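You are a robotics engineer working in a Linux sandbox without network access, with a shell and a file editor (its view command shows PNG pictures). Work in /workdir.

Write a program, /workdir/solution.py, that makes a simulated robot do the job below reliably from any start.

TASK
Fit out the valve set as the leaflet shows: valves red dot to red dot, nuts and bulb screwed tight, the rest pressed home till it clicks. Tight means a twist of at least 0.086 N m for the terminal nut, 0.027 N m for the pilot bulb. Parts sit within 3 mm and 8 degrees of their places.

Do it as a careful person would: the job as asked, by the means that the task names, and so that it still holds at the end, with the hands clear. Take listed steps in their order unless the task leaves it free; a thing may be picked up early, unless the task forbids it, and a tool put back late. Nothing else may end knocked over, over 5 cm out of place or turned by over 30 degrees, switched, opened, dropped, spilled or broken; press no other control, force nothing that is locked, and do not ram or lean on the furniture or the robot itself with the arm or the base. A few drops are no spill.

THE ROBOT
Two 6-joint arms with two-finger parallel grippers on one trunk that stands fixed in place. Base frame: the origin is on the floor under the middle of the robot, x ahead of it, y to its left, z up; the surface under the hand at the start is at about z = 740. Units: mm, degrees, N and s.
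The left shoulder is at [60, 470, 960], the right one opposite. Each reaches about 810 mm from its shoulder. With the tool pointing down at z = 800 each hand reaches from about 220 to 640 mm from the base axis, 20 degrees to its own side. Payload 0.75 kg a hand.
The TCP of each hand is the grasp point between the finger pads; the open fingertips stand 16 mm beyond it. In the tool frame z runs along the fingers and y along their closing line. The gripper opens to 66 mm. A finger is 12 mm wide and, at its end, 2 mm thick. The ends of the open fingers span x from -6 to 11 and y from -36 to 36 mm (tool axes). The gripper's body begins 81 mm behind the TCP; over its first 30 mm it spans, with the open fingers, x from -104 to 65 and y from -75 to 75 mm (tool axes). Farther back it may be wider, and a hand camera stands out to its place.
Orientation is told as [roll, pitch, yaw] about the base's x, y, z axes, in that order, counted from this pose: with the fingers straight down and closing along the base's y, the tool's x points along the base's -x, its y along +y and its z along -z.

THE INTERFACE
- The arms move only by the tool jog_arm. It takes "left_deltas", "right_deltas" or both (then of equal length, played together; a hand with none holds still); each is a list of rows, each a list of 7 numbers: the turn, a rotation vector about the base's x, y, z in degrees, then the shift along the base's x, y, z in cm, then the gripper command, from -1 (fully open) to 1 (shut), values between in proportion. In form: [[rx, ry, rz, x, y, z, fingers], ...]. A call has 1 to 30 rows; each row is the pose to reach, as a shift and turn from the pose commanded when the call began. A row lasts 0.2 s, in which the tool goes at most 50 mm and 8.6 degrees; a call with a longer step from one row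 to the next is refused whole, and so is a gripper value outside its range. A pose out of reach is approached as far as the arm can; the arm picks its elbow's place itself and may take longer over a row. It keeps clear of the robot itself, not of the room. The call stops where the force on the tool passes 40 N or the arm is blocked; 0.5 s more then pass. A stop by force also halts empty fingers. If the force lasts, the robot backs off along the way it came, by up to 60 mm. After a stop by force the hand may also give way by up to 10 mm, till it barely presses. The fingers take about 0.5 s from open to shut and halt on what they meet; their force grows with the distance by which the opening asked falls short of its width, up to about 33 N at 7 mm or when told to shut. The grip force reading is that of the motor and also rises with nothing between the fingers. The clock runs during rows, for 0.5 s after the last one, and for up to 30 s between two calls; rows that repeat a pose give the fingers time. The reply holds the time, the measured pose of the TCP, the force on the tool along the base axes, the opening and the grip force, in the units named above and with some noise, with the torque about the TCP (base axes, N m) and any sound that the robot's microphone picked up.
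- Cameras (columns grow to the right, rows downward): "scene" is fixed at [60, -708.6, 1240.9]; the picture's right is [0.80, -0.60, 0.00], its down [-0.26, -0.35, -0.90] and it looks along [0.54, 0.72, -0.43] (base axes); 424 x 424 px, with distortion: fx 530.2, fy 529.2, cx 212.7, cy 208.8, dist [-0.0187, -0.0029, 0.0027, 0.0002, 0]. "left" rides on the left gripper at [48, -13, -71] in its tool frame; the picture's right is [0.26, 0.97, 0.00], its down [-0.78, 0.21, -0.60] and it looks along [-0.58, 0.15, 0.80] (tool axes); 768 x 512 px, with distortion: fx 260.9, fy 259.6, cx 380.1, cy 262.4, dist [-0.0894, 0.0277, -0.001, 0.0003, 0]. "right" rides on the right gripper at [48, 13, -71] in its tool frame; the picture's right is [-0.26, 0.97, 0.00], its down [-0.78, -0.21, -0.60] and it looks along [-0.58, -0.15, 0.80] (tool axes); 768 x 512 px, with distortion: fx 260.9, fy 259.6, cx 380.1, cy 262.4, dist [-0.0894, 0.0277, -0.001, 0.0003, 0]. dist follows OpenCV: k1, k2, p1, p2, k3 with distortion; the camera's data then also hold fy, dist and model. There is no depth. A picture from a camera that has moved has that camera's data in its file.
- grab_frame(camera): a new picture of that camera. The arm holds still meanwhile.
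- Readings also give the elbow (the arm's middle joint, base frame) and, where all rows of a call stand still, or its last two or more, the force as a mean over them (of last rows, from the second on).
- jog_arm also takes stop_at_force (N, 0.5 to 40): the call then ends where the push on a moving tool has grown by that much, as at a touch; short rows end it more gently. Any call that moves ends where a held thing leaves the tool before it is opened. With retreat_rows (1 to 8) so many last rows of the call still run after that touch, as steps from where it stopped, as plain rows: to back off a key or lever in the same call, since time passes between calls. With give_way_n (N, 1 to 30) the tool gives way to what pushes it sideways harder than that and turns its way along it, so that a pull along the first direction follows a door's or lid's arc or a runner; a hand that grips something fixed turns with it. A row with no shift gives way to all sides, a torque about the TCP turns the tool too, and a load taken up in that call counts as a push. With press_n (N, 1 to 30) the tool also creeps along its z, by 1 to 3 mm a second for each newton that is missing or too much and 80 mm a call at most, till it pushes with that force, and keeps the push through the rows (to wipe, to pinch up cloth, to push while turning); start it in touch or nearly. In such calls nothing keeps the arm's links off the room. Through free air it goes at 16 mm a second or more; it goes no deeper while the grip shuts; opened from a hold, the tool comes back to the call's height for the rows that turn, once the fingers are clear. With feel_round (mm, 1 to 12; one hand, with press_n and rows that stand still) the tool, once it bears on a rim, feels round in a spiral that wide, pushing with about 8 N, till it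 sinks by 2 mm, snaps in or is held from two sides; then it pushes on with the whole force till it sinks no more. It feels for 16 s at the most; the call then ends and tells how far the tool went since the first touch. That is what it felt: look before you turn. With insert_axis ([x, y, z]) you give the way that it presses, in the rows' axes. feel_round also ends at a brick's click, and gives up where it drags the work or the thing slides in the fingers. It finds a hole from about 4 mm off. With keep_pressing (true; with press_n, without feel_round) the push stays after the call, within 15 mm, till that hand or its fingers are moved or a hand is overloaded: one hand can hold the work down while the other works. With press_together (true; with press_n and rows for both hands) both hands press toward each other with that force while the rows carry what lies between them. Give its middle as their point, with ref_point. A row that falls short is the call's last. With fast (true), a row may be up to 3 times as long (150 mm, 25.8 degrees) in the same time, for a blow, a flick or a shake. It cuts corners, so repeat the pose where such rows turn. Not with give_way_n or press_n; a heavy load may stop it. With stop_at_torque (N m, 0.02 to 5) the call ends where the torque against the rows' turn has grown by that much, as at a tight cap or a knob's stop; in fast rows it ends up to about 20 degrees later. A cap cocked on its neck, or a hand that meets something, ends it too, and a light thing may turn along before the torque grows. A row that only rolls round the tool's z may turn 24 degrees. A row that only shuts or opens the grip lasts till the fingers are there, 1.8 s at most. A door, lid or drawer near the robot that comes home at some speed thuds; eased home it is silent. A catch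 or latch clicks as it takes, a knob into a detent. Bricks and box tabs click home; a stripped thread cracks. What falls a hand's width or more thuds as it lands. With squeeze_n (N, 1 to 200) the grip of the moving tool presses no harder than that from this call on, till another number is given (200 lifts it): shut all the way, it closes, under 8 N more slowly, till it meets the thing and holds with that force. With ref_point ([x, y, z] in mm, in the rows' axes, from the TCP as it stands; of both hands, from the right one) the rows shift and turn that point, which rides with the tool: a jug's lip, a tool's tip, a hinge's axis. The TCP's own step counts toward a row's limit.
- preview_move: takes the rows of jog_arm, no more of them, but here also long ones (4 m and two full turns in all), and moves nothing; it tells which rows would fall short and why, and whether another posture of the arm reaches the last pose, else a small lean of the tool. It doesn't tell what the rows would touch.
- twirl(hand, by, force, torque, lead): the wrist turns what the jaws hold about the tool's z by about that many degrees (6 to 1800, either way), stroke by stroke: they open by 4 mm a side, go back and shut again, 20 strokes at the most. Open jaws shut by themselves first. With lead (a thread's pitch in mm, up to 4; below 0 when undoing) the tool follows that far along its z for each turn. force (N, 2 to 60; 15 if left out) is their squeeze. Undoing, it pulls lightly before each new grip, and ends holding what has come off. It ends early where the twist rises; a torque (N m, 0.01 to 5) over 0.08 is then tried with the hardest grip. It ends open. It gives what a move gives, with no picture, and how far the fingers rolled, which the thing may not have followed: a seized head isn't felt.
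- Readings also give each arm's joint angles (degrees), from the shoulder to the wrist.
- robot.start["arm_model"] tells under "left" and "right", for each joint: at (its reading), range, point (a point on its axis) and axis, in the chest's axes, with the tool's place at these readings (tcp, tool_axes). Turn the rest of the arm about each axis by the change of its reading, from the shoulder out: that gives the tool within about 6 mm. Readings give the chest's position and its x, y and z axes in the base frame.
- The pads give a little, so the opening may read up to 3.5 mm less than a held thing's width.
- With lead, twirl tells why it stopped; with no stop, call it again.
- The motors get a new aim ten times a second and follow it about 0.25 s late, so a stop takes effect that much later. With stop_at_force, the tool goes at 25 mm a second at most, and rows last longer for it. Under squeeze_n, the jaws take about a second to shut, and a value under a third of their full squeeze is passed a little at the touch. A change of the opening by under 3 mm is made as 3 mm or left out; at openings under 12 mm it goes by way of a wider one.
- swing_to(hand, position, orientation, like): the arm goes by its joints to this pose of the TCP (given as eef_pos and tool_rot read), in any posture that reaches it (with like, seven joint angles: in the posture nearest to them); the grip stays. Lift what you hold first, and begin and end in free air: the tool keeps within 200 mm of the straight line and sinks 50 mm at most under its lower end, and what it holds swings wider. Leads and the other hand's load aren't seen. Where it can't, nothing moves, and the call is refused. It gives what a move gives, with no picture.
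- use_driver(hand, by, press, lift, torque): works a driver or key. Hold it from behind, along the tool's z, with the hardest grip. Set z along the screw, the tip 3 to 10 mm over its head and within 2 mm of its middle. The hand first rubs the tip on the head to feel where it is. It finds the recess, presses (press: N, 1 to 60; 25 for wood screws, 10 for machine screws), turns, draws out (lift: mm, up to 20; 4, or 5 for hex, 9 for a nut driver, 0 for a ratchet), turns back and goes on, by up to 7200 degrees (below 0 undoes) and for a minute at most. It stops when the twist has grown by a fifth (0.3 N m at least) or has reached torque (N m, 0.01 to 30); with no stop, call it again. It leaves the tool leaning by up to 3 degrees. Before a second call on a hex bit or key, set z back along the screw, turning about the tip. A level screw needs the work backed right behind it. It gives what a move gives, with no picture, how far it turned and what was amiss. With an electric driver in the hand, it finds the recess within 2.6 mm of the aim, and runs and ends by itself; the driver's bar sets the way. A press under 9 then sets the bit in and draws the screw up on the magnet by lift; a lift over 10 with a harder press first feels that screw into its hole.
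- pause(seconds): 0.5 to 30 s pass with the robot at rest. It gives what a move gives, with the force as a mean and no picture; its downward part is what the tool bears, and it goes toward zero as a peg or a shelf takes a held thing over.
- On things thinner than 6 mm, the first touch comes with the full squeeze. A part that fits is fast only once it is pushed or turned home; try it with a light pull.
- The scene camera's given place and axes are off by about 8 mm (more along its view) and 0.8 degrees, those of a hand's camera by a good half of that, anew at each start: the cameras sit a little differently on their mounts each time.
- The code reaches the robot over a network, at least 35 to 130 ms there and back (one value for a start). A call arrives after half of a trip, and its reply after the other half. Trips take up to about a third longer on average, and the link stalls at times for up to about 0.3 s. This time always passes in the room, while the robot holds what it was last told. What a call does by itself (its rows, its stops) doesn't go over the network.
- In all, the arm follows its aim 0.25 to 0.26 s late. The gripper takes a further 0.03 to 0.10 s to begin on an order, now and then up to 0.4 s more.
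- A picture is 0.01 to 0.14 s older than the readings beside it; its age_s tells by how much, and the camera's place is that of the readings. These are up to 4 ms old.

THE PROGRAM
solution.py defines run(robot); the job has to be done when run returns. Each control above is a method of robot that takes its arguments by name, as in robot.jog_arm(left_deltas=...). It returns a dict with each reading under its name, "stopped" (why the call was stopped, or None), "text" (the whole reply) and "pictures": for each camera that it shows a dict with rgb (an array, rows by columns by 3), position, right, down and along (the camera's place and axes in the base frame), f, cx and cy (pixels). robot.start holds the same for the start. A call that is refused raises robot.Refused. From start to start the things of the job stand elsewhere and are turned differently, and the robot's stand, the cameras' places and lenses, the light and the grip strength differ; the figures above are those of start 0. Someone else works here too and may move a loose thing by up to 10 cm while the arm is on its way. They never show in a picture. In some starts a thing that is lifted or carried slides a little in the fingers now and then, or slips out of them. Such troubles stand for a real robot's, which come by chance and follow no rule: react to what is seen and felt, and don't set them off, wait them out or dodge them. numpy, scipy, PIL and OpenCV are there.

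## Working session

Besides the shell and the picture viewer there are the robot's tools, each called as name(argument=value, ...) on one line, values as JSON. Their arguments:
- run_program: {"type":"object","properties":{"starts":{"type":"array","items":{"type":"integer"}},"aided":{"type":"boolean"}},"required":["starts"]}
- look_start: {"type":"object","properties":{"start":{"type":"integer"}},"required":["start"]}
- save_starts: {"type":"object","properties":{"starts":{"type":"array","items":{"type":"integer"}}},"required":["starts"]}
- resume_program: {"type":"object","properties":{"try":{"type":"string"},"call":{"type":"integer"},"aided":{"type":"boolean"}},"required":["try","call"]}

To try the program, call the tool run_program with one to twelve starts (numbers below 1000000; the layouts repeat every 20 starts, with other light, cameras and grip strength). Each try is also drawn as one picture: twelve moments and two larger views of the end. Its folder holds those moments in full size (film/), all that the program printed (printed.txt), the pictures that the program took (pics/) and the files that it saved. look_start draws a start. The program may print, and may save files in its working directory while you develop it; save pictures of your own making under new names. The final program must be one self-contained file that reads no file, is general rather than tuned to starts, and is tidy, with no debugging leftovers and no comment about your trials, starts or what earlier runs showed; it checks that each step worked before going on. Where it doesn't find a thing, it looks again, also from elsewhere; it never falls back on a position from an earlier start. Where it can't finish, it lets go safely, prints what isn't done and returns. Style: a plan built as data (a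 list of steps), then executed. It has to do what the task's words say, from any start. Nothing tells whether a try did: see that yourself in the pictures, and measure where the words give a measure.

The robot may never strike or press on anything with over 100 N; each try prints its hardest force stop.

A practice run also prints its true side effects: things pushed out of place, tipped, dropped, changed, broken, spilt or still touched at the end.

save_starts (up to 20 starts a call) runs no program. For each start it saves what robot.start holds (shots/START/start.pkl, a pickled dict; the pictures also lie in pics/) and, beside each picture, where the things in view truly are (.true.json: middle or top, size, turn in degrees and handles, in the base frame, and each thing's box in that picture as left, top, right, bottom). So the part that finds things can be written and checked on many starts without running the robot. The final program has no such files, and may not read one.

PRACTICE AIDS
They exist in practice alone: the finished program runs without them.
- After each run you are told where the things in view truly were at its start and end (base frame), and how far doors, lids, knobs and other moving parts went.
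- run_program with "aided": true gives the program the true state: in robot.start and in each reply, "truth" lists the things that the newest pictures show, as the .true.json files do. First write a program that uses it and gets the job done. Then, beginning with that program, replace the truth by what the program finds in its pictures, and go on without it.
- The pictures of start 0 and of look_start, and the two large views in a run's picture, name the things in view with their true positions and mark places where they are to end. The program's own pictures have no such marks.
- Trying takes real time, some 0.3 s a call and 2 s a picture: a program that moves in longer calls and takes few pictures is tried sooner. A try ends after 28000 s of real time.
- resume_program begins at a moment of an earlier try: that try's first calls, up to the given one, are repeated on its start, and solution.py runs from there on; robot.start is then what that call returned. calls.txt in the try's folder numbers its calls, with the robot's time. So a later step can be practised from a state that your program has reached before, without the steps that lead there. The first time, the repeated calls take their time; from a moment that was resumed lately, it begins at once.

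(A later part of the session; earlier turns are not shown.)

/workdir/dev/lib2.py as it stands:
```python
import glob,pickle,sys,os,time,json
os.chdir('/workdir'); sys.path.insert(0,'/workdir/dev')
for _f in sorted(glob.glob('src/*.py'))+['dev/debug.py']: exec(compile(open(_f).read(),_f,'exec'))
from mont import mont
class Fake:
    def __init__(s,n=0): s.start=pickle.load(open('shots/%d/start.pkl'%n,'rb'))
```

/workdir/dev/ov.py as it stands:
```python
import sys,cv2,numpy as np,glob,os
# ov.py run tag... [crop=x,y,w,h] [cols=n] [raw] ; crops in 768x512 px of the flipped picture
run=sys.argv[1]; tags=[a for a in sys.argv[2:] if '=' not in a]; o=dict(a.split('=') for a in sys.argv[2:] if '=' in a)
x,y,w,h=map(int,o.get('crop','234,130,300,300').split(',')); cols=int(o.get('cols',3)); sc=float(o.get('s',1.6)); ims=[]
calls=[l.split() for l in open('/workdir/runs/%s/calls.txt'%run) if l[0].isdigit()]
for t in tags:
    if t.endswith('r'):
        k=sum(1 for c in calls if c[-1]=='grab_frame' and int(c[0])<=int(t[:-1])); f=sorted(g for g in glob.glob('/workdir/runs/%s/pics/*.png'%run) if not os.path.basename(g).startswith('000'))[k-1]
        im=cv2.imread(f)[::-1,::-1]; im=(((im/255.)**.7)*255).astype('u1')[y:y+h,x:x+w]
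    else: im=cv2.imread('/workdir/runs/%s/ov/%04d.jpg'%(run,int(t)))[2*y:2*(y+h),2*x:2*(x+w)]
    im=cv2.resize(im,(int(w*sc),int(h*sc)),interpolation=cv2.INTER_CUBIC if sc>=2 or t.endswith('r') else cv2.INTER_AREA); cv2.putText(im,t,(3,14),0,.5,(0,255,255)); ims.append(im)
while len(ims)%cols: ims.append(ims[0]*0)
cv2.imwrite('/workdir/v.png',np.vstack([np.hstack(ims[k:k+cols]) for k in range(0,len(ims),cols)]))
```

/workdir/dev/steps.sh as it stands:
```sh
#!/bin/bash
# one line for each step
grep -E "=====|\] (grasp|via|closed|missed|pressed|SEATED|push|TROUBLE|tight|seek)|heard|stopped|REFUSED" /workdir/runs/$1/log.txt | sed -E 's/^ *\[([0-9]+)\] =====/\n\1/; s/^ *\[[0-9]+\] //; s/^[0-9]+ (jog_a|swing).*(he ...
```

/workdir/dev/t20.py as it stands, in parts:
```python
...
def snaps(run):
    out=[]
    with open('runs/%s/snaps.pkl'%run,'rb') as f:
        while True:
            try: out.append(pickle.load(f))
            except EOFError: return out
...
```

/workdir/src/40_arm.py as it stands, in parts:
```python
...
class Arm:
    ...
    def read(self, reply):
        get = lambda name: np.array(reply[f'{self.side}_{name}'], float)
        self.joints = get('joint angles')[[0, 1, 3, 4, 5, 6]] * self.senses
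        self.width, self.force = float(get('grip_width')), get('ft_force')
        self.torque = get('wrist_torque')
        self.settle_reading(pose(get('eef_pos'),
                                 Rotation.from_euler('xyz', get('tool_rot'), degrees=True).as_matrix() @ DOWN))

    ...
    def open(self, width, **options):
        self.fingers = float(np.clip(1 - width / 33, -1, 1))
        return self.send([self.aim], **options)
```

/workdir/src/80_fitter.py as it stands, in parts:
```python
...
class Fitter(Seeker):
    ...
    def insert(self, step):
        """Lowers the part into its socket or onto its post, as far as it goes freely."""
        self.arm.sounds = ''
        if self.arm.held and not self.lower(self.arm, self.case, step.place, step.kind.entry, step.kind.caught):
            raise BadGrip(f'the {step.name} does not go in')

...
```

run_program(starts=[200,201,203,217])

```text
start 200: the program ran to its end; ended at 1597 s after 1091 calls; force stops 0; side effects: none; picture: runs/016_start200/film.png
truly, at the start (base frame, mm): valve set case middle [566.0, -2.0, 777.0], turned -86.0 degrees; copper strap middle [504.0, -246.0, 760.0], turned -94.0 degrees; silvered valve middle [473.0, 234.0, 791.0], turned -85.0 degrees; silvered valve middle [600.0, 244.0, 791.0], turned -85.0 degrees; silvered valve middle [409.0, 228.0, 791.0], turned -85.0 degrees; blue valve middle [536.0, 239.0, 791.0], turned -85.0 degrees; red coil middle [574.0, 300.0, 787.0], turned -85.0 degrees; green coil middle [425.0, 288.0, 787.0], turned -85.0 degrees; yellow coil middle [500.0, 294.0, 787.0], turned -85.0 degrees; plug-in condenser middle [549.0, -308.0, 773.0], turned -94.0 degrees; resistor cartridge middle [553.0, -250.0, 754.0], turned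 -94.0 degrees; tuning wheel middle [618.0, -250.0, 758.0], turned -94.0 degrees; tuning wheel middle [613.0, -310.0, 758.0], turned -94.0 degrees; small knob middle [464.0, -239.0, 756.0], turned -94.0 degrees; small knob middle [460.0, -299.0, 756.0], turned -94.0 degrees; terminal nut middle [423.0, -237.0, 753.0], turned -94.0 degrees
truly, at the end (base frame, mm): valve set case middle [561.0, -5.0, 777.0], turned -89.0 degrees; silvered valve middle [621.0, 33.0, 837.0], turned -89.0 degrees; silvered valve middle [618.0, 106.0, 837.0], turned -88.0 degrees; silvered valve middle [623.0, -40.0, 837.0], turned -88.0 degrees; blue valve middle [625.0, -112.0, 837.0], turned -88.0 degrees; red coil middle [560.0, 115.0, 832.0], turned -88.0 degrees; green coil middle [561.0, 69.0, 832.0], turned 93.0 degrees; yellow coil middle [562.0, 23.0, 832.0], turned -88.0 degrees; plug-in condenser middle [565.0, -83.0, 816.0], turned -89.0 degrees; resistor cartridge middle [563.0, -31.0, 802.0], turned -89.0 degrees; tuning wheel middle [500.0, 108.0, 804.0], turned -28.0 degrees; tuning wheel middle [501.0, 50.0, 804.0], turned -134.0 degrees; small knob middle [501.0, -3.0, 803.0], turned -107.0 degrees; small knob middle [501.0, -41.0, 803.0], turned -44.0 degrees; terminal nut middle [503.0, -87.0, 811.0], turned 1.0 degrees; terminal nut middle [504.0, -133.0, 811.0], turned -10.0 degrees
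copper strap: the left knob is not where it was
   at call 120
All parts are fitted.
cpu 64 calls 1088

start 201: the program ran to its end; ended at 1535 s after 1144 calls; force stops 0; side effects: none; picture: runs/016_start201/film.png
truly, at the start (base frame, mm): valve set case middle [573.0, -6.0, 777.0], turned -91.0 degrees; copper strap middle [512.0, -256.0, 760.0], turned -80.0 degrees; silvered valve middle [560.0, 259.0, 791.0], turned -84.0 degrees; silvered valve middle [687.0, 273.0, 791.0], turned -84.0 degrees; silvered valve middle [496.0, 252.0, 791.0], turned -84.0 degrees; blue valve middle [623.0, 266.0, 791.0], turned -84.0 degrees; red coil middle [660.0, 328.0, 787.0], turned -84.0 degrees; green coil middle [511.0, 312.0, 787.0], turned -84.0 degrees; yellow coil middle [585.0, 320.0, 787.0], turned -84.0 degrees; plug-in condenser middle [571.0, -305.0, 773.0], turned -80.0 degrees; resistor cartridge middle [560.0, -248.0, 754.0], turned -80.0 degrees; tuning wheel middle [623.0, -233.0, 758.0], turned -80.0 degrees; tuning wheel middle [633.0, -293.0, 758.0], turned -80.0 degrees; small knob middle [471.0, -259.0, 756.0], turned -80.0 degrees; small knob middle [482.0, -318.0, 756.0], turned -80.0 degrees; terminal nut middle [431.0, -266.0, 753.0], turned -80.0 degrees
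truly, at the end (base frame, mm): valve set case middle [573.0, -6.0, 777.0], turned -91.0 degrees; copper strap middle [511.0, -108.0, 808.0], turned -91.0 degrees; silvered valve middle [635.0, 30.0, 837.0], turned -92.0 degrees; silvered valve middle [636.0, 101.0, 837.0], turned -92.0 degrees; silvered valve middle [633.0, -44.0, 837.0], turned -91.0 degrees; blue valve middle [632.0, -118.0, 837.0], turned -91.0 degrees; red coil middle [578.0, 114.0, 832.0], turned -91.0 degrees; green coil middle [577.0, 68.0, 832.0], turned -90.0 degrees; yellow coil middle [575.0, 22.0, 832.0], turned -91.0 degrees; plug-in condenser middle [573.0, -84.0, 816.0], turned -91.0 degrees; resistor cartridge middle [574.0, -33.0, 802.0], turned -91.0 degrees; tuning wheel middle [518.0, 110.0, 804.0], turned -31.0 degrees; tuning wheel middle [516.0, 52.0, 804.0], turned -122.0 degrees; small knob middle [513.0, -1.0, 803.0], turned -16.0 degrees; small knob middle [512.0, -39.0, 803.0], turned -16.0 degrees; terminal nut middle [511.0, -85.0, 811.0], turned 175.0 degrees
All parts are fitted.
cpu 63 calls 1142

start 203: the program ran to its end; ended at 1328 s after 918 calls; force stops 0; side effects: none; picture: runs/016_start203/film.png
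truly, at the start (base frame, mm): valve set case middle [507.0, -1.0, 777.0], turned -95.0 degrees; copper strap middle [508.0, -238.0, 760.0], turned -88.0 degrees; silvered valve middle [471.0, 231.0, 791.0], turned -97.0 degrees; silvered valve middle [598.0, 216.0, 791.0], turned -97.0 degrees; silvered valve middle [407.0, 239.0, 791.0], turned -97.0 degrees; blue valve middle [535.0, 224.0, 791.0], turned -97.0 degrees; red coil middle [584.0, 276.0, 787.0], turned -97.0 degrees; green coil middle [435.0, 294.0, 787.0], turned -97.0 degrees; yellow coil middle [510.0, 285.0, 787.0], turned -97.0 degrees; plug-in condenser middle [560.0, -294.0, 773.0], turned -88.0 degrees; resistor cartridge middle [557.0, -236.0, 754.0], turned -88.0 degrees; tuning wheel middle [621.0, -230.0, 758.0], turned -88.0 degrees; tuning wheel middle [624.0, -290.0, 758.0], turned -88.0 degrees; small knob middle [468.0, -236.0, 756.0], turned -88.0 degrees; small knob middle [470.0, -296.0, 756.0], turned -88.0 degrees; terminal nut middle [427.0, -237.0, 753.0], turned -88.0 degrees
truly, at the end (base frame, mm): valve set case middle [505.0, -3.0, 777.0], turned -95.0 degrees; copper strap middle [436.0, -100.0, 808.0], turned -95.0 degrees; silvered valve middle [569.0, 28.0, 837.0], turned -96.0 degrees; silvered valve middle [576.0, 100.0, 837.0], turned -96.0 degrees; silvered valve middle [563.0, -44.0, 837.0], turned -95.0 degrees; blue valve middle [555.0, -118.0, 837.0], turned -96.0 degrees; red coil middle [518.0, 117.0, 832.0], turned -95.0 degrees; green coil middle [514.0, 71.0, 832.0], turned -94.0 degrees; yellow coil middle [509.0, 25.0, 832.0], turned -95.0 degrees; plug-in condenser middle [499.0, -80.0, 816.0], turned -95.0 degrees; resistor cartridge middle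 [504.0, -29.0, 802.0], turned -95.0 degrees; tuning wheel middle [458.0, 117.0, 804.0], turned -20.0 degrees; tuning wheel middle [452.0, 60.0, 804.0], turned -35.0 degrees; small knob middle [445.0, 7.0, 803.0], turned -36.0 degrees; small knob middle [442.0, -31.0, 803.0], turned -50.0 degrees; terminal nut middle [438.0, -77.0, 811.0], turned -10.0 degrees
All parts are fitted.
cpu 54 calls 917

start 217: the program ran to its end; ended at 1500 s after 1059 calls; force stops 0; side effects: none; picture: runs/016_start217/film.png
truly, at the start (base frame, mm): valve set case middle [575.0, 1.0, 777.0], turned -83.0 degrees; copper strap middle [557.0, -251.0, 760.0], turned -80.0 degrees; silvered valve middle [476.0, 285.0, 791.0], turned -116.0 degrees; silvered valve middle [592.0, 230.0, 791.0], turned -116.0 degrees; silvered valve middle [419.0, 313.0, 791.0], turned -116.0 degrees; blue valve middle [534.0, 257.0, 791.0], turned -116.0 degrees; red coil middle [598.0, 291.0, 787.0], turned -116.0 degrees; green coil middle [463.0, 356.0, 787.0], turned -116.0 degrees; yellow coil middle [530.0, 323.0, 787.0], turned -116.0 degrees; plug-in condenser middle [616.0, -299.0, 773.0], turned -80.0 degrees; resistor cartridge middle [606.0, -242.0, 754.0], turned -80.0 degrees; tuning wheel middle [668.0, -227.0, 758.0], turned -80.0 degrees; tuning wheel middle [679.0, -286.0, 758.0], turned -80.0 degrees; small knob middle [517.0, -255.0, 756.0], turned -80.0 degrees; small knob middle [528.0, -314.0, 756.0], turned -80.0 degrees; terminal nut middle [476.0, -262.0, 753.0], turned -80.0 degrees
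truly, at the end (base frame, mm): valve set case middle [571.0, -1.0, 777.0], turned -85.0 degrees; copper strap middle [521.0, -110.0, 808.0], turned -84.0 degrees; silvered valve middle [628.0, 41.0, 837.0], turned -85.0 degrees; silvered valve middle [621.0, 113.0, 837.0], turned -85.0 degrees; silvered valve middle [635.0, -32.0, 837.0], turned -85.0 degrees; blue valve middle [641.0, -104.0, 837.0], turned -84.0 degrees; red coil middle [561.0, 119.0, 832.0], turned -86.0 degrees; green coil middle [566.0, 73.0, 832.0], turned 96.0 degrees; yellow coil middle [570.0, 27.0, 832.0], turned -86.0 degrees; plug-in condenser middle [580.0, -78.0, 816.0], turned -86.0 degrees; resistor cartridge middle [575.0, -25.0, 802.0], turned -85.0 degrees; tuning wheel middle [502.0, 108.0, 804.0], turned -9.0 degrees; tuning wheel middle [508.0, 50.0, 804.0], turned -53.0 degrees; small knob middle [511.0, -3.0, 803.0], turned -25.0 degrees; small knob middle [514.0, -40.0, 803.0], turned -25.0 degrees; terminal nut middle [519.0, -86.0, 811.0], turned 32.0 degrees
All parts are fitted.
cpu 63 calls 1058
```

```bash
cd /workdir; for r in 200 201 203 217; do dev/steps.sh 016_start$r 250; done; ls runs/016_start200 runs/016_start200/film
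```

```text
 16 resistor right 6.6 44.0 0 closed 40.8 p10:5.6 p14:4.0 p18:1.4 <snap> p22:0.1 pressed [0.0 0.6 0.1] snap SEATED [-0.1 0.2 -0.0 -0.0 -0.5 0.1]
43 pilot bulb right 2.6 28.0 90 closed 14.8 tight 8 [np.float64(0.168194347820715), np.float64(0.1414374247376834), np.float64(0.1939697750269628)] SEATED [-0.4 -0.0 -0.2 -0.3 0.1 0. ]
117 copper strap right 2.2 20.0 0 TROUBLE the left knob is not where it was right 2.4 20.0 0 closed 10.9 SEATED [-1.7 0.7 -2.0 -0.1 0.7 -0.7 ]
150 left nut right 8.6 20.0 40 closed 17.7 tight 55 [np.float64(0.0), np.float64(0.291818016319828), np.float64(0.2441192108907492), np.float64(0.2903586291877144)] SEATED [-0.2 -0.1 0.0 0.2 0.1 0. ]
439 right nut right 4.1 8.0 55 closed 17.4 tight 40 [np.float64(0.0), np.float64(0.2815457513496604), np.float64(0.2401570976079996), np.float64(0.1351570851607214)] SEATED [-0.0 -0.3 -0.1 0.3 -0.0 -0. ]
655 left knob right 3.1 24.0 0 closed 19.0 p10:0.9 p14:0.9 p18:0.9 p22:0.8 p26:0.7 p30:0.6 <snap> pressed [ 0.7 0.7 -0.0] snap SEATED [-0.0 0.2 -0.1 0.3 0.0 0. ]
686 right knob right 2.3 16.0 0 closed 19.5 m p10:0.9 p14:0.9 p18:0.8 p22:0.8 p26:0.6 <snap> p30:-0.1 pressed [ 0.5 0.6 -0.1] snap SEATED [-0.1 0.1 -0.1 0.4 -0.1 -0. ]
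723 left wheel right 7.3 48.0 0 closed 27.0 p10:2.2 p14:2.1 p18:1.8 p22:1.7 <snap> p26:0.9 pressed [1.0 0.5 0.9 ] snap SEATED [-0.3 1.2 0. -0.6 -0.8 -0. ]
758 right wheel right 3.6 36.0 0 closed 27.3 p10:11.0 p14:2.2 p18:0.9 <snap> p22:0.1 pressed [0.4 0.3 0.1] snap SEATED [-1.0 1.4 -0.2 0.6 0.0 0. ]
789 condenser right 2.6 28.0 0 closed 14.8 p10:1.6 p14:1.5 p18:1.4 p22:1.3 <snap> p26:0.1 pressed [0.4 0.1 0.1] snap SEATED [ 0.1 0.0 0.3 0.3 -0.7 -0.7]
821 green coil left 4.2 -36.0 0 closed 14.0 REFUSED swing_to it found no way there; nothing moved p10:1.2 p14:1.1 <snap> p18:-0.1 pressed [-0.9 -0.5 -0.1] snap SEATED [-0.6 -0.1 1.3 0.1 0.2 1.9]
852 yellow coil left 7.4 52.0 0 closed 14.0 REFUSED swing_to it found no way there; nothing moved p10:1.3 p14:1.3 p18:1.2 p22:1.5 p26:1.3 <snap> p30:0.1 pressed [0.5 0.5 0.1 ] snap SEATED [ 0.1 -0.1 0.2 -0.1 0.3 -0.3]
886 red coil left 1.5 24.0 0 closed 14.0 p10:1.6 p14:1.4 p18:1.3 <snap> p22:0.5 pressed [ 0.3 -0.6 0.5] snap SEATED [-0.1 -0.7 0.5 -0.5 0.6 1.2]
916 third valve via table left 0.1 closed 37.7 right 5.9 44.0 0 closed 38.5 p10:8.4 p14:7.0 p18:5.9 p22:5.5 p26:4.6 p30:4.4 <snap> pressed [ 2.1 -0.1 0.9] snap SEATED [0.0 2.1 1. 1.8 0.6 1.6]
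967 second valve left 8.6 52.0 0 closed 38.7 REFUSED swing_to it found no way there; nothing moved m p10:8.7 p14:6.8 p18:6.2 p22:5.7 p26:5.4 <snap> p30:1.6 pressed [-1.8 -0.1 1.6] snap SEATED [ 0.3 2.4 0.7 0.5 -1.2 1.4]
1005 blue valve via table left 0.1 closed 37.4 right 3.1 32.0 0 closed 38.7 p10:7.6 p14:5.5 p18:4.0 <snap> p22:0.2 pressed [1.7 0.2 0.2] snap SEATED [-0.4 1.8 0.7 1.0 0.9 1.2]
1058 first valve left 3.1 32.0 0 closed 38.2 p10:6.8 p14:5.3 p18:4.3 <snap> p22:-0.2 pressed [-2.1 -0.5 -0.2] snap SEATED [ 0.3 1.1 1.7 2.2 -2. -0.2] 

 16 resistor right 7.5 48.0 0 closed 40.8 p10:5.0 p14:3.5 p18:3.4 p22:3.3 p26:3.2 p30:3.1 <snap> pressed [ 0.2 0.2 -0.5] snap SEATED [ 0.2 0.1 -0.1 -0.0 0.9 1.4]
47 pilot bulb right 2.5 28.0 90 closed 15.0 tight 8 [np.float64(0.1684516887105206), np.float64(0.1902265737710093), np.float64(0.1735221110713246)] SEATED [-0.4 -0.0 -0.2 -0.3 0.0 -0. ]
122 copper strap right 2.3 20.0 0 closed 10.8 m SEATED [-1.7 0.8 -2.6 0.0 1.0 -0.3]
151 left nut right 7.7 -24.0 40 closed 17.4 tight 55 [np.float64(0.0), np.float64(0.217138618576193), np.float64(0.2716688912701688), np.float64(0.2993132396360306)] SEATED [-0.3 -0.1 -0.2 0.6 0.3 0. ]
446 right nut right 3.9 8.0 55 closed 17.4 m tight 41 [np.float64(0.0), np.float64(0.1664082922468723), np.float64(0.2301315963823257), np.float64(0.149325504819617)] SEATED [-0.1 -0.1 -0.4 0.4 0.3 0. ]
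675 left knob right 3.6 28.0 0 closed 19.2 p10:0.7 p14:0.5 p18:0.4 p22:0.3 <snap> p26:-0.5 pressed [-0.3 0.4 -0.5] snap SEATED [-0.2 0.2 -0.1 0.2 0.1 -0. ]
705 right knob right 2.5 20.0 0 closed 19.2 m p10:0.7 p14:0.4 p18:0.4 p22:0.3 <snap> p26:-0.7 pressed [ 0.1 0.3 -0.7] snap SEATED [-0.2 0.1 -0.4 0.4 -0.0 0. ]
743 left wheel via table right 0.5 closed 27.0 left 0.3 12.0 0 closed 27.4 p10:2.1 p14:2.0 p18:1.8 p22:1.8 p26:1.7 <snap> p30:0.5 pressed [-0.0 0.6 0.5] snap SEATED [ 0.3 1.6 -0.9 0.2 -0.9 -0. ]
799 right wheel right 5.7 40.0 0 closed 27.0 p10:1.8 p14:1.6 p18:1.4 p22:1.4 p26:1.0 <snap> p30:0.4 pressed [0.2 0.2 0.4] snap SEATED [-1.1 1.4 -0.4 0.5 -0.0 -0. ]
834 condenser right 3.9 28.0 0 closed 15.0 p10:1.3 p14:1.2 p18:1.1 p22:0.9 <snap> p26:-0.0 pressed [-0.2 0.4 -0.0] snap SEATED [-0.2 0.2 -0.0 0.3 -0.2 -0.3]
865 green coil left 5.4 36.0 0 closed 14.0 p10:1.7 p14:1.6 p18:1.6 p22:1.5 p26:1.5 <snap> p30:0.9 pressed [-0.1 -0.0 0.9 ] snap SEATED [ 0.2 -0.5 0.9 0.0 0.1 1.2 ]
897 yellow coil left 8.3 56.0 0 closed 14.0 REFUSED swing_to it found no way there; nothing moved m p10:1.9 p14:1.7 p18:1.7 p22:1.7 p26:1.7 p30:1.6 <snap> pressed [-0.1 0.4 0.7] snap SEATED [ 0.1 -0.6 0.5 -0.0 0.2 -0.0]
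937 red coil left 2.1 28.0 0 closed 14.0 p10:1.4 p14:1.5 p18:1.4 p22:1.4 <snap> p26:0.4 pressed [-0.0 -0.1 0.4] snap SEATED [ 0.0 -0.5 1.0 -0.0 0.2 0.2]
969 third valve via table left 0.3 closed 38.1 right 6.2 48.0 0 closed 38.5 p10:7.4 p14:6.3 p18:4.9 p22:4.1 <snap> p26:0.8 pressed [ 1.3 -0.4 0.8] snap SEATED [-0.1 2.2 1.1 2.5 0.9 -0.1]
1023 second valve left 11.8 52.0 0 closed 38.7 REFUSED swing_to it found no way there; nothing moved p10:7.8 p14:6.5 p18:5.6 p22:4.9 p26:4.8 <snap> p30:0.1 pressed [-4.5 1.6 0.1] snap SEATED [ 0.4 2.3 1.3 0.6 -3.1 -1.1]
1055 blue valve via table left 0.5 closed 38.0 right 3.1 36.0 0 closed 38.5 p10:7.8 p14:6.1 p18:5.2 p22:4.7 p26:3.6 <snap> p30:-0.7 pressed [ 4.5 1.4 -0.7] snap SEATED [-0.4 2.0 1.1 0.7 3.8 0.6]
1110 first valve left 4.0 40.0 0 closed 38.5 p10:8.1 p14:6.8 p18:6.4 p22:5.4 p26:5.0 <snap> p30:1.0 pressed [-1.9 -0.4 1.0] snap SEATED [-0.0 1.8 0.7 1.7 -0.7 -1.0] 

 16 resistor right 4.9 32.0 0 closed 40.9 p10:4.9 p14:4.6 p18:3.6 p22:3.4 p26:2.9 <snap> p30:-0.5 pressed [-0.7 0.2 -0.5] snap SEATED [-0.1 0.2 0.1 -0.0 -0.2 0.4]
46 pilot bulb right 0.1 4.0 90 closed 14.9 tight 8 [np.float64(0.0129110999433194), np.float64(0.1346540376804772), np.float64(0.1662150283523266)] SEATED [-0.3 0.0 -0.4 0.1 -0.1 -0. ]
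121 copper strap right 1.4 -0.0 0 closed 10.9 SEATED [ 0.6 -0.5 0. -0.1 0.3 0.3]
145 left nut right 2.9 -0.0 70 closed 17.5 m tight 32 [np.float64(0.0), np.float64(0.191471466999191), np.float64(0.267105307715294), np.float64(0.1345184137091998)] SEATED [-0.2 -0.1 0.1 0.1 0.8 0. ]
331 right nut right 3.4 8.0 70 closed 17.5 tight 32 [np.float64(0.202680320410623), np.float64(0.2880214200215716), np.float64(0.1864803900485053)] SEATED [ 0.1 -0.1 0.0 0.7 -0.2 -0. ]
513 left knob right 1.9 16.0 0 closed 19.5 p10:0.7 p14:0.4 p18:0.3 p22:0.2 <snap> p26:-0.7 pressed [-0.8 0.2 -0.7] snap SEATED [ 0.0 -0.0 0.2 0.3 0.1 0. ]
543 right knob right 1.4 8.0 0 closed 19.1 p10:1.3 p14:1.1 p18:1.0 p22:0.8 p26:0.5 <snap> p30:-0.2 pressed [-0.1 -0.2 -0.2] snap SEATED [-0.0 0.0 0.1 0.4 0.2 -0. ]
575 left wheel right 5.2 40.0 0 closed 27.1 p10:1.9 p14:1.5 p18:1.4 p22:1.2 p26:1.0 <snap> p30:0.1 pressed [ 0.0 -0.4 0.1] snap SEATED [-1.5 1.4 -0.5 0.8 -0.1 0. ]
610 right wheel right 1.9 28.0 0 closed 27.4 p10:1.8 p14:1.4 p18:1.3 <snap> p22:0.2 pressed [-0.3 -0.4 0.2] snap SEATED [-1.2 0.4 -0.1 0.4 0.1 -0. ]
640 condenser right 0.6 12.0 0 closed 14.9 p10:0.8 p14:0.6 <snap> p18:-0.3 pressed [-0.7 0.1 -0.3] snap SEATED [-0.0 0.2 0.1 0.3 -0.2 0.0]
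668 green coil left 1.5 20.0 0 closed 14.2 p10:1.4 p14:1.3 p18:1.3 p22:1.3 p26:1.3 <snap> p30:0.2 pressed [-0.9 0.1 0.2] snap SEATED [-0.0 -0.8 3.2 0.2 0.7 0.9]
700 yellow coil left 4.0 32.0 0 closed 14.2 p10:1.5 p14:1.4 p18:1.3 p22:1.3 p26:1.2 p30:1.3 <snap> pressed [-0.4 -0.4 0.3] snap SEATED [-0.3 -0.8 3.6 0.8 0.6 0.8]
734 red coil left 0.5 12.0 0 closed 14.2 p10:2.0 p14:1.9 <snap> p18:1.1 pressed [ 0.0 -0.4 1.1 ] snap SEATED [ 0.3 -0.0 0.8 0.1 0.2 1.4]
763 third valve left 6.4 52.0 0 closed 38.6 REFUSED swing_to it found no way there; nothing moved m p10:6.6 p14:4.8 p18:4.0 <snap> p22:0.5 pressed [-1.5 1.3 0.5] snap SEATED [-0.0 1.0 0.6 0.3 -1.0 1.2]
798 second valve left 6.7 32.0 0 closed 38.6 p10:7.7 p14:7.0 p18:5.8 p22:5.4 <snap> p26:1.0 pressed [-2.0 0.5 1.0] snap SEATED [-0.4 -0.4 -1.7 -1.6 -0.0 -1.1]
829 blue valve via table left 0.0 closed 36.6 right 0.6 16.0 0 closed 38.0 p10:7.0 p14:5.4 p18:4.9 p22:4.2 p26:2.7 p30:-3.4 <snap> pressed [ 2.8 -0.8 -8.5] snap SEATED [-0.1 2.1 0.5 2.5 2.1 1.1]
885 first valve left 1.6 28.0 0 closed 38.6 p10:7.4 p14:6.2 p18:5.0 p22:4.5 <snap> p26:0.5 pressed [-1.6 0.9 0.5] snap SEATED [ 0.0 1.3 1.7 0.7 -1.2 -0.1] 

 16 resistor right 7.7 44.0 0 closed 40.7 p10:4.8 p14:4.0 p18:4.0 p22:3.8 p26:3.6 p30:3.5 pressed [-0.6 0.3 3.2]
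p10:4.0 p14:3.4 p18:3.1 p22:3.0 <snap> p26:-3.3 SEATED [-1.2 0.2 -0.0 -0.0 -0.1 -0.1]
62 pilot bulb right 3.6 32.0 90 closed 15.2 tight 8 [np.float64(0.16316307772274), np.float64(0.15148444885498), np.float64(0.1992638503997426)] SEATED [-0.6 -0.2 -0.3 -0.8 -0.0 -0. ]
136 copper strap right 2.4 20.0 0 closed 11.0 SEATED [-1.8 0.5 -1.7 -0.3 0.6 -0.2]
160 left nut right 9.5 24.0 40 closed 17.5 tight 55 [np.float64(0.0), np.float64(0.298713035232129), np.float64(0.265658331170682), np.float64(0.2100138161370889)] SEATED [-0.2 -0.0 0.2 -0.0 0.1 0. ]
449 right nut right 5.1 -0.0 70 closed 17.5 tight 32 [np.float64(0.0), np.float64(0.279034827025205), np.float64(0.299227639053948), np.float64(0.2076084030059014)] SEATED [ 0.3 0.4 -0.6 0.7 0.3 0. ]
632 left knob right 3.2 24.0 0 closed 19.4 p10:1.1 p14:0.8 p18:0.7 p22:0.6 p26:0.6 <snap> p30:-0.3 pressed [ 0.4 1.0 -0.3] snap SEATED [-0.3 0.3 -0.4 0.3 0.0 0. ]
663 right knob right 2.3 20.0 0 closed 19.4 p10:6.1 p14:0.6 <snap> p18:-0.5 pressed [ 0.4 0.7 -0.5] snap SEATED [-0.2 0.3 -0.3 0.4 0.1 -0. ]
691 left wheel right 7.4 48.0 0 closed 27.0 p10:1.4 p14:1.2 p18:1.0 p22:1.0 p26:0.9 <snap> p30:-0.1 pressed [ 0.9 0.6 -0.1 ] snap SEATED [ 0.9 -0.0 -1.9 1.4 1.9 -0.0]
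726 right wheel right 3.7 36.0 0 closed 27.0 p10:1.3 p14:1.0 p18:0.9 p22:0.7 <snap> p26:-0.0 pressed [ 0.6 0.9 -0.0] snap SEATED [-1.2 1.3 -0.4 0.6 0.0 0. ]
759 condenser right 3.1 28.0 0 closed 14.8 p10:1.3 p14:0.8 p18:0.7 <snap> p22:-0.4 pressed [ 0.4 0.9 -0.4 ] snap SEATED [ 0.0 0.2 0.2 0.5 -0.8 -1.3]
789 green coil left 3.9 -32.0 0 closed 14.4 p10:1.3 p14:0.8 p18:0.8 p22:0.6 p26:0.4 p30:-0.1 <snap> pressed [-0.0 0.9 -1.2] snap SEATED [-0.4 -0.0 2.2 0.1 0.3 0.6]
823 yellow coil left 7.5 52.0 0 closed 14.1 REFUSED swing_to it found no way there; nothing moved m p10:2.1 p14:1.7 p18:1.7 p22:1.4 p26:1.3 <snap> p30:0.1 pressed [-0.3 -0.0 0.1] snap SEATED [-0.5 -0.6 2.4 2.0 0.8 -1.1]
860 red coil left 1.3 20.0 0 closed 14.1 p10:1.3 p14:1.0 <snap> p18:0.0 pressed [ 0.0 -0.1 0.0] snap SEATED [-0.7 0.7 -1.9 -0.1 0.9 -0.1]
890 third valve via table left 0.1 closed 37.6 right 6.6 48.0 0 closed 38.8 p10:7.8 p14:5.9 p18:5.0 p22:3.8 <snap> p26:0.5 pressed [ 2.2 -0.4 0.5] snap SEATED [-0.1 2.2 1.1 2.2 1.2 0.5]
941 second valve left 6.3 44.0 0 closed 38.4 p10:8.3 p14:5.9 p18:4.9 p22:3.9 p26:3.5 <snap> p30:-0.0 pressed [-1.1 -0.6 -0.0] snap SEATED [-0.0 2.0 1.0 2.3 -0.7 -0.9]
972 blue valve via table left 0.2 closed 37.2 right 4.1 40.0 0 closed 38.8 p10:7.0 p14:4.4 p18:4.0 p22:2.9 <snap> p26:-0.3 pressed [ 1.9 -0.0 -0.3] snap SEATED [-0.1 1.6 2.1 3.2 1.2 0.4 ]
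1026 first valve left 2.4 32.0 0 closed 38.8 p10:7.3 p14:6.2 p18:4.5 p22:3.5 <snap> p26:0.1 pressed [-1.7 0.1 0.1] snap SEATED [-0.0 1.5 1.3 1.6 -1.2 -1.1] 

runs/016_start200:
calls.txt
film
film.png
log.txt
ov
pics
printed.txt
snaps.pkl
solution.py
step_blue valve.pkl
step_condenser.pkl
step_copper strap.pkl
step_first valve.pkl
step_green coil.pkl
step_left knob.pkl
step_left nut.pkl
step_left wheel.pkl
step_pilot bulb.pkl
step_red coil.pkl
step_resistor.pkl
step_right knob.pkl
step_right nut.pkl
step_right wheel.pkl
step_second valve.pkl
step_third valve.pkl
step_yellow coil.pkl

runs/016_start200/film:
00_0s.png
01_47s.png
02_98s.png
03_166s.png
04_258s.png
05_395s.png
06_543s.png
07_707s.png
08_876s.png
09_1081s.png
10_1331s.png
11_1597s.png
```

View /workdir/runs/016_start200/film.png

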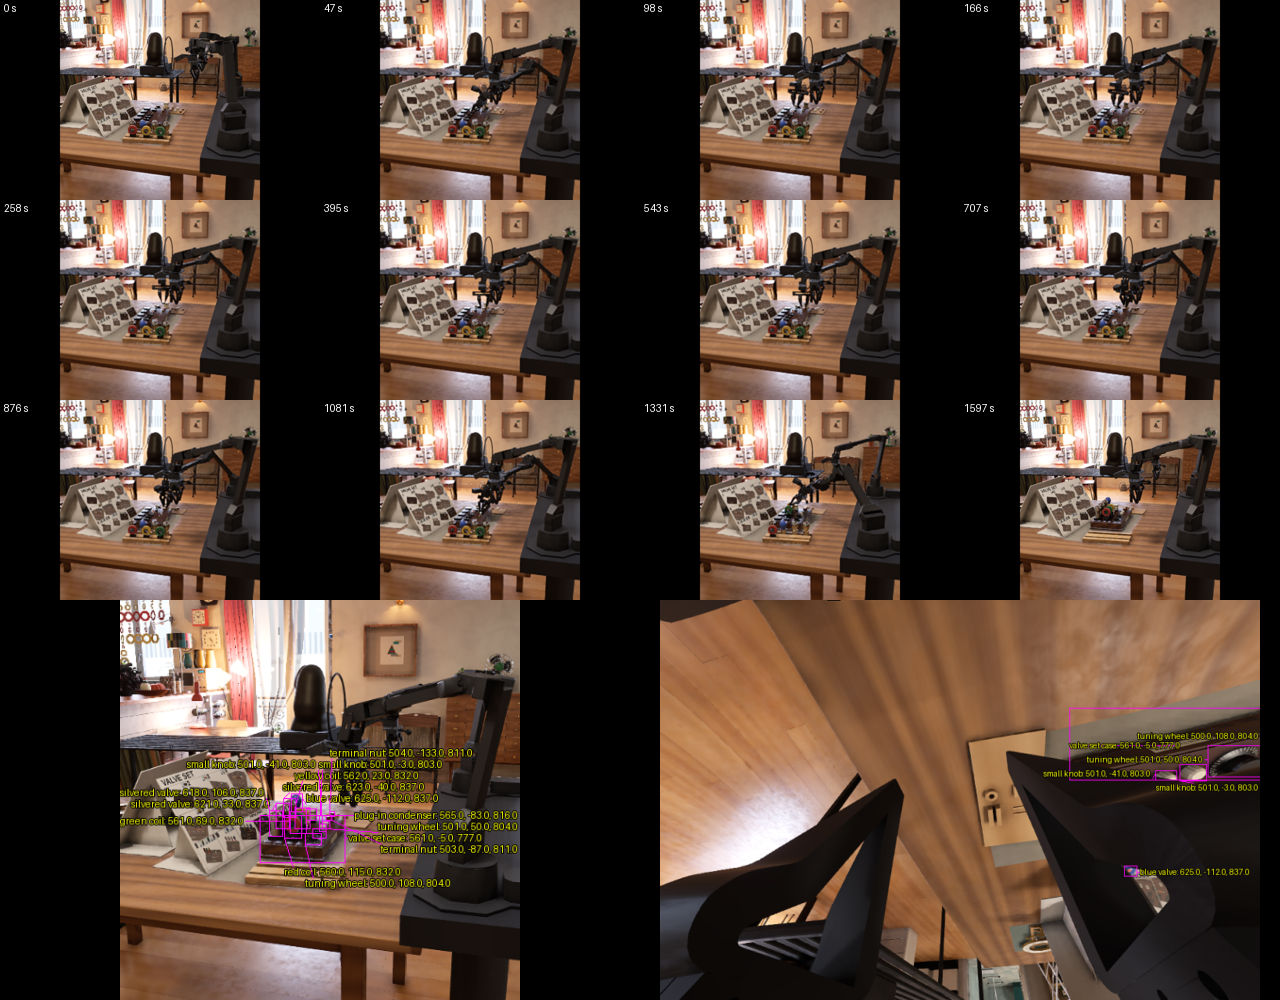

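```bash
cd /workdir; grep -B3 -A6 REFUSED runs/016_start200/log.txt | grep -v track | sed -E 's/ +/ /g' | cut -c1-210 | head -24; echo; grep -h "\] held" runs/016_start*/log.txt | awk '{print $3}' | sort | uniq -c; grep -h -B1 "\] held [12]" runs/016_start*/log.txt | sed -E 's/ +/ /g' | cut -c1-150 | head -30; grep -E "match|FOUND|TROUBLE|not seen" runs/016_start200/log.txt | sed -E 's/ +/ /g' | sort -k6 -r | head -12; grep -c creep runs/016*/log.txt; grep -h "\] dot" runs/016*/log.txt | awk '{print $3,$4,$5,$6}' | sort -n | sed -n '1,4p;$p'
```

```text
 [833] held 0 depth 0.25 change [ 0.13 -0.39 0.26 -0.16 0.92 -0.55]
834 jog_a l8 t1268.2 [433.9, 290.6, 947.3] F [0.0, 0.2, -3.7] T [-0.01, -0.1, -0.07] w 14.3 32.5 
 [834] glide err [ 0.39 0.64 -1.22] rot [ 0.23 -0.24 -0.12] q [-20.79 36.86 63.45 -10.98 113.16 -25.12] e [ 0.04 1.87 1.06 0.43 -0.33 0.33]
REFUSED swing_to it found no way there; nothing moved
835 jog_a l30 t1275.0 [542.1, 135.9, 927.4] F [-6.9, 7.4, -1.0] T [0.0, 0.0, 0.08] w 14.3 33.2 
836 jog_a l11 t1277.8 [555.6, 63.9, 952.1] F [-5.8, 6.7, -1.6] T [-0.02, 0.05, 0.06] w 14.3 33.2 
837 jog_a l6 t1279.7 [555.7, 62.9, 907.1] F [0.3, -0.3, 1.5] T [0.05, 0.08, 0.03] w 14.3 32.9 
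 [837] glide err [-0.53 -0.14 0.17] rot [-0.11 0.11 0.1 ] q [-47.92 48.18 51.37 33.42 59.78 122.81] e [ 0.25 0.55 0.27 -0.22 0.17 0.14]
 [838] part green coil sup 0.55 n 90 score 18.32 [-1.13 -0.62 1.56 -0.42 0.78 -1.13]
--
 [864] held 0 depth 0.16 change [ 0.21 -0.43 0.25 -0.13 0.63 0.23]
865 jog_a l8 t1314.0 [493.9, 284.9, 955.5] F [0.4, -0.4, -3.4] T [-0.02, -0.02, -0.05] w 14.0 32.8 
 [865] glide err [-2.38 0.01 0.67] rot [-0.28 0.39 0.09] q [ -35.29 6.64 118.48 -107.02 -31.42 87.65] e [-0. 1.24 1.09 -1.08 0.08 0.58]
REFUSED swing_to it found no way there; nothing moved
866 jog_a l30 t1321.0 [508.9, -12.0, 933.8] F [-4.3, 7.2, -1.6] T [-0.02, -0.05, -0.06] w 14.0 33.3 
867 jog_a l12 t1324.0 [556.2, 17.0, 955.8] F [-5.2, 9.3, 0.3] T [-0.06, 0.04, -0.05] w 14.0 33.0 
868 jog_a l6 t1325.8 [555.2, 16.1, 906.9] F [-3.2, 4.3, 0.1] T [0.01, -0.06, -0.02] w 14.0 32.9 
 [868] glide err [-1.44 0.72 -3.21] rot [ 0.01 0.44 -0.11] q [-53.89 52.66 50.86 55.02 54.08 -76.2 ] e [ 0.29 0.44 1. -0.32 -0.23 0.09]
 [869] part yellow coil sup 0.50 n 205 score 20.02 [-0.5 0.18 -0.25 -0.33 0.56 -0.26]
--
 [979] held 0 depth 0.63 change [ 0.17 -0.04 0.11 0.24 0.24 0.25]
980 jog_a l8 t1460.5 [463.8, 225.3, 954.8] F [-0.1, -0.9, -3.1] T [-0.05, 0.01, -0.07] w 38.7 33.1 
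 [980] glide err [-1.82 -0.05 0.31] rot [-0.29 -0.06 -0.29] q [-40.24 4.77 121.79 -99.78 -22.11 86.69] e [-0.1 1.29 1.39 0.75 0.52 -0.93]
REFUSED swing_to it found no way there; nothing moved

    227 0
      1 1
      1 2
 [740] part right wheel sup 0.58 n 203 score 19.98 [ 0.57 -0.54 -2.47 -2.21 -1.75 -0.01]
 [740] held 1 depth -0.55 change [ 1.6 -0.1 2.02 -0.26 2.8 0.2 ]
--
 [1011] part blue valve sup 0.68 n 212 score 30.67 [-4.78 -2.13 1.54 -1.1 4.13 2.02]
 [1011] held 2 depth -2.19 change [-0.83 0.61 -0.07 -4.59 0.04 1.16]
 [120] TROUBLE the left knob is not where it was
 [126] FOUND copper strap board [ 507. -251.05 755.94] tilt 1.38 moved 0.44
 [124] FOUND left knob board [ 471.37 -274.54 748.02] tilt 0.41 moved 30.56
 [124] match left knob sup 0.73 n 30 score 11.03 [ 475.57 -276.27 749.25] tilt 0.00
 [124] match left knob sup 0.71 n 41 score 15.07 [ 471.4 -274.59 756.62] tilt 0.00
 [126] match copper strap sup 0.68 n 33 score 15.17 [ 506.92 -250.98 760.49] tilt 0.05
 [126] match copper strap sup 0.67 n 32 score 14.46 [ 506.88 -250.95 760.58] tilt 0.00
 [124] match left knob sup 0.64 n 28 score 8.49 [ 470.39 -274. 758.17] tilt 90.00
 [124] match left knob sup 0.61 n 30 score 8.08 [ 470.49 -274.1 758.14] tilt 90.00
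 [124] match left knob sup 0.49 n 37 score 5.85 [ 468.29 -273.68 757.87] tilt 90.00
 [124] match left knob sup 0.43 n 35 score 5.06 [ 403.61 -313.89 758.09] tilt 90.00
 [124] match left knob sup 0.43 n 33 score 4.89 [ 406.23 -317.26 750.43] tilt 90.00
runs/016_start200/log.txt:0
runs/016_start201/log.txt:3
runs/016_start203/log.txt:2
runs/016_start217/log.txt:16
0.32 0.32 4 -0.11
0.34 0.34 4 -0.17
0.41 0.41 0 -0.35
0.43 0.43 4 -0.41
0.60 0.60 0 0.12
```

```bash
cd /workdir; python - <<'EOF'
import re,glob,numpy as np,pickle,sys
sys.path.insert(0,'dev')
from t20 import *
R={}
for run in sorted(glob.glob('runs/016*')):
    for s in snaps(run[5:]): R.setdefault((s['why'],s['part'].split()[-1]),[]).append(s['result'][0])
for k,v in sorted(R.items()): print(k,len(v),np.percentile(v,[0,10,50]))
T={}
for run in sorted(glob.glob('runs/016*')):
    for m in re.findall(r'track (\w+) sup ([\d.]+) n (\d+)',open(run+'/log.txt').read()):
        if int(m[2])>=60: T.setdefault(m[0],[]).append(float(m[1]))
for k,v in T.items(): print(k,len(v),np.percentile(v,[0,1,10,50]))
EOF
ls -la --time-style=full-iso runs/016_start200/step_resistor.pkl runs/016_start*/log.txt; ls shots | head -30; ls *.png
```

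```text
('look_at_held', 'bulb') 12 [0.48 0.5  0.65]
('look_at_held', 'coil') 36 [0.4  0.44 0.51]
('look_at_held', 'condenser') 12 [0.46 0.47 0.58]
('look_at_held', 'knob') 24 [0.41 0.46 0.66]
('look_at_held', 'nut') 24 [0.48 0.54 0.66]
('look_at_held', 'resistor') 13 [0.54 0.56 0.63]
('look_at_held', 'strap') 12 [0.61 0.62 0.66]
('look_at_held', 'valve') 69 [0.46 0.52 0.6 ]
('look_at_held', 'wheel') 27 [0.37 0.48 0.56]
('seen_seated', 'bulb') 28 [0.47 0.62 0.7 ]
('seen_seated', 'coil') 12 [0.47 0.5  0.55]
('seen_seated', 'condenser') 4 [0.76 0.76 0.78]
('seen_seated', 'knob') 8 [0.68 0.69 0.74]
('seen_seated', 'nut') 211 [0.56 0.66 0.74]
('seen_seated', 'resistor') 4 [0.69 0.7  0.7 ]
('seen_seated', 'strap') 4 [0.64 0.64 0.68]
('seen_seated', 'valve') 16 [0.41 0.45 0.59]
('seen_seated', 'wheel') 8 [0.33 0.37 0.42]
('sight', 'bulb') 8 [0.7  0.72 0.78]
('sight', 'coil') 24 [0.44 0.46 0.52]
('sight', 'condenser') 8 [0.41 0.45 0.54]
('sight', 'knob') 16 [0.29 0.36 0.49]
('sight', 'nut') 16 [0.53 0.54 0.64]
('sight', 'resistor') 8 [0.43 0.46 0.5 ]
('sight', 'strap') 9 [0.46 0.5  0.56]
('sight', 'valve') 92 [0.48 0.52 0.6 ]
('sight', 'wheel') 18 [0.58 0.6  0.66]
case 510 [0.35 0.39 0.5  0.61]
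board 132 [0.42 0.46 0.56 0.65]
rack 90 [0.46 0.47 0.51 0.62]
-rw-r--r-- 1 agent agent 193615 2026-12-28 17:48:11.174325717 +0000 runs/016_start200/log.txt
-rw-r--r-- 1 agent agent  29096 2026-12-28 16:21:20.635789916 +0000 runs/016_start200/step_resistor.pkl
-rw-r--r-- 1 agent agent 204344 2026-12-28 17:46:53.383550366 +0000 runs/016_start201/log.txt
-rw-r--r-- 1 agent agent 169331 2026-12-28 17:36:26.508698882 +0000 runs/016_start203/log.txt
-rw-r--r-- 1 agent agent 188111 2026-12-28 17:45:28.053048349 +0000 runs/016_start217/log.txt
0
1
10
11
12
13
14
15
16
17
18
19
2
3
4
5
6
7
8
9
m1.png
m2.png
v.png
v2.png
v_007.png
v_016.png
```

```bash
cd /workdir; grep -H -E "part (left|right) knob sup 0\.[23]" runs/016*/log.txt | cut -c1-120 | head -5; grep -E "held [12]" runs/016*/log.txt | cut -c1-60; t=$(grep -H -E "part (left|right) knob sup 0\.2" runs/016*/log.txt | head -1); r=$(echo $t | cut -d/ -f2); n=$(echo $t | sed -E 's/.*: \[([0-9]+)\].*/\1/'); python dev/ov.py $r ${n}r $n crop=284,160,200,200 s=3 cols=2
```

```text
runs/016_start200/log.txt:  [693] part right knob sup 0.36 n 94 score 6.57 [ 0.   -0.08 -0.22 -0.04 -0.01  0.  ]
runs/016_start200/log.txt:  [693] part right knob sup 0.37 n 94 score 6.74 [ 0.04  0.06 -0.42 -0.09 -0.04  0.04]
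runs/016_start201/log.txt:  [680] part left knob sup 0.35 n 103 score 6.67 [-0.05  0.07 -0.04 -0.06 -0.02  0.01]
runs/016_start201/log.txt:  [680] part left knob sup 0.35 n 103 score 6.69 [-0.03  0.08 -0.07 -0.15 -0.06  0.08]
runs/016_start201/log.txt:  [712] part right knob sup 0.29 n 98 score 3.83 [ 0.11 -0.03 -0.14 -0.09 -0.03  0.01]
runs/016_start217/log.txt:  [740] held 1 depth -0.55 change 
runs/016_start217/log.txt:  [1011] held 2 depth -2.19 change
```

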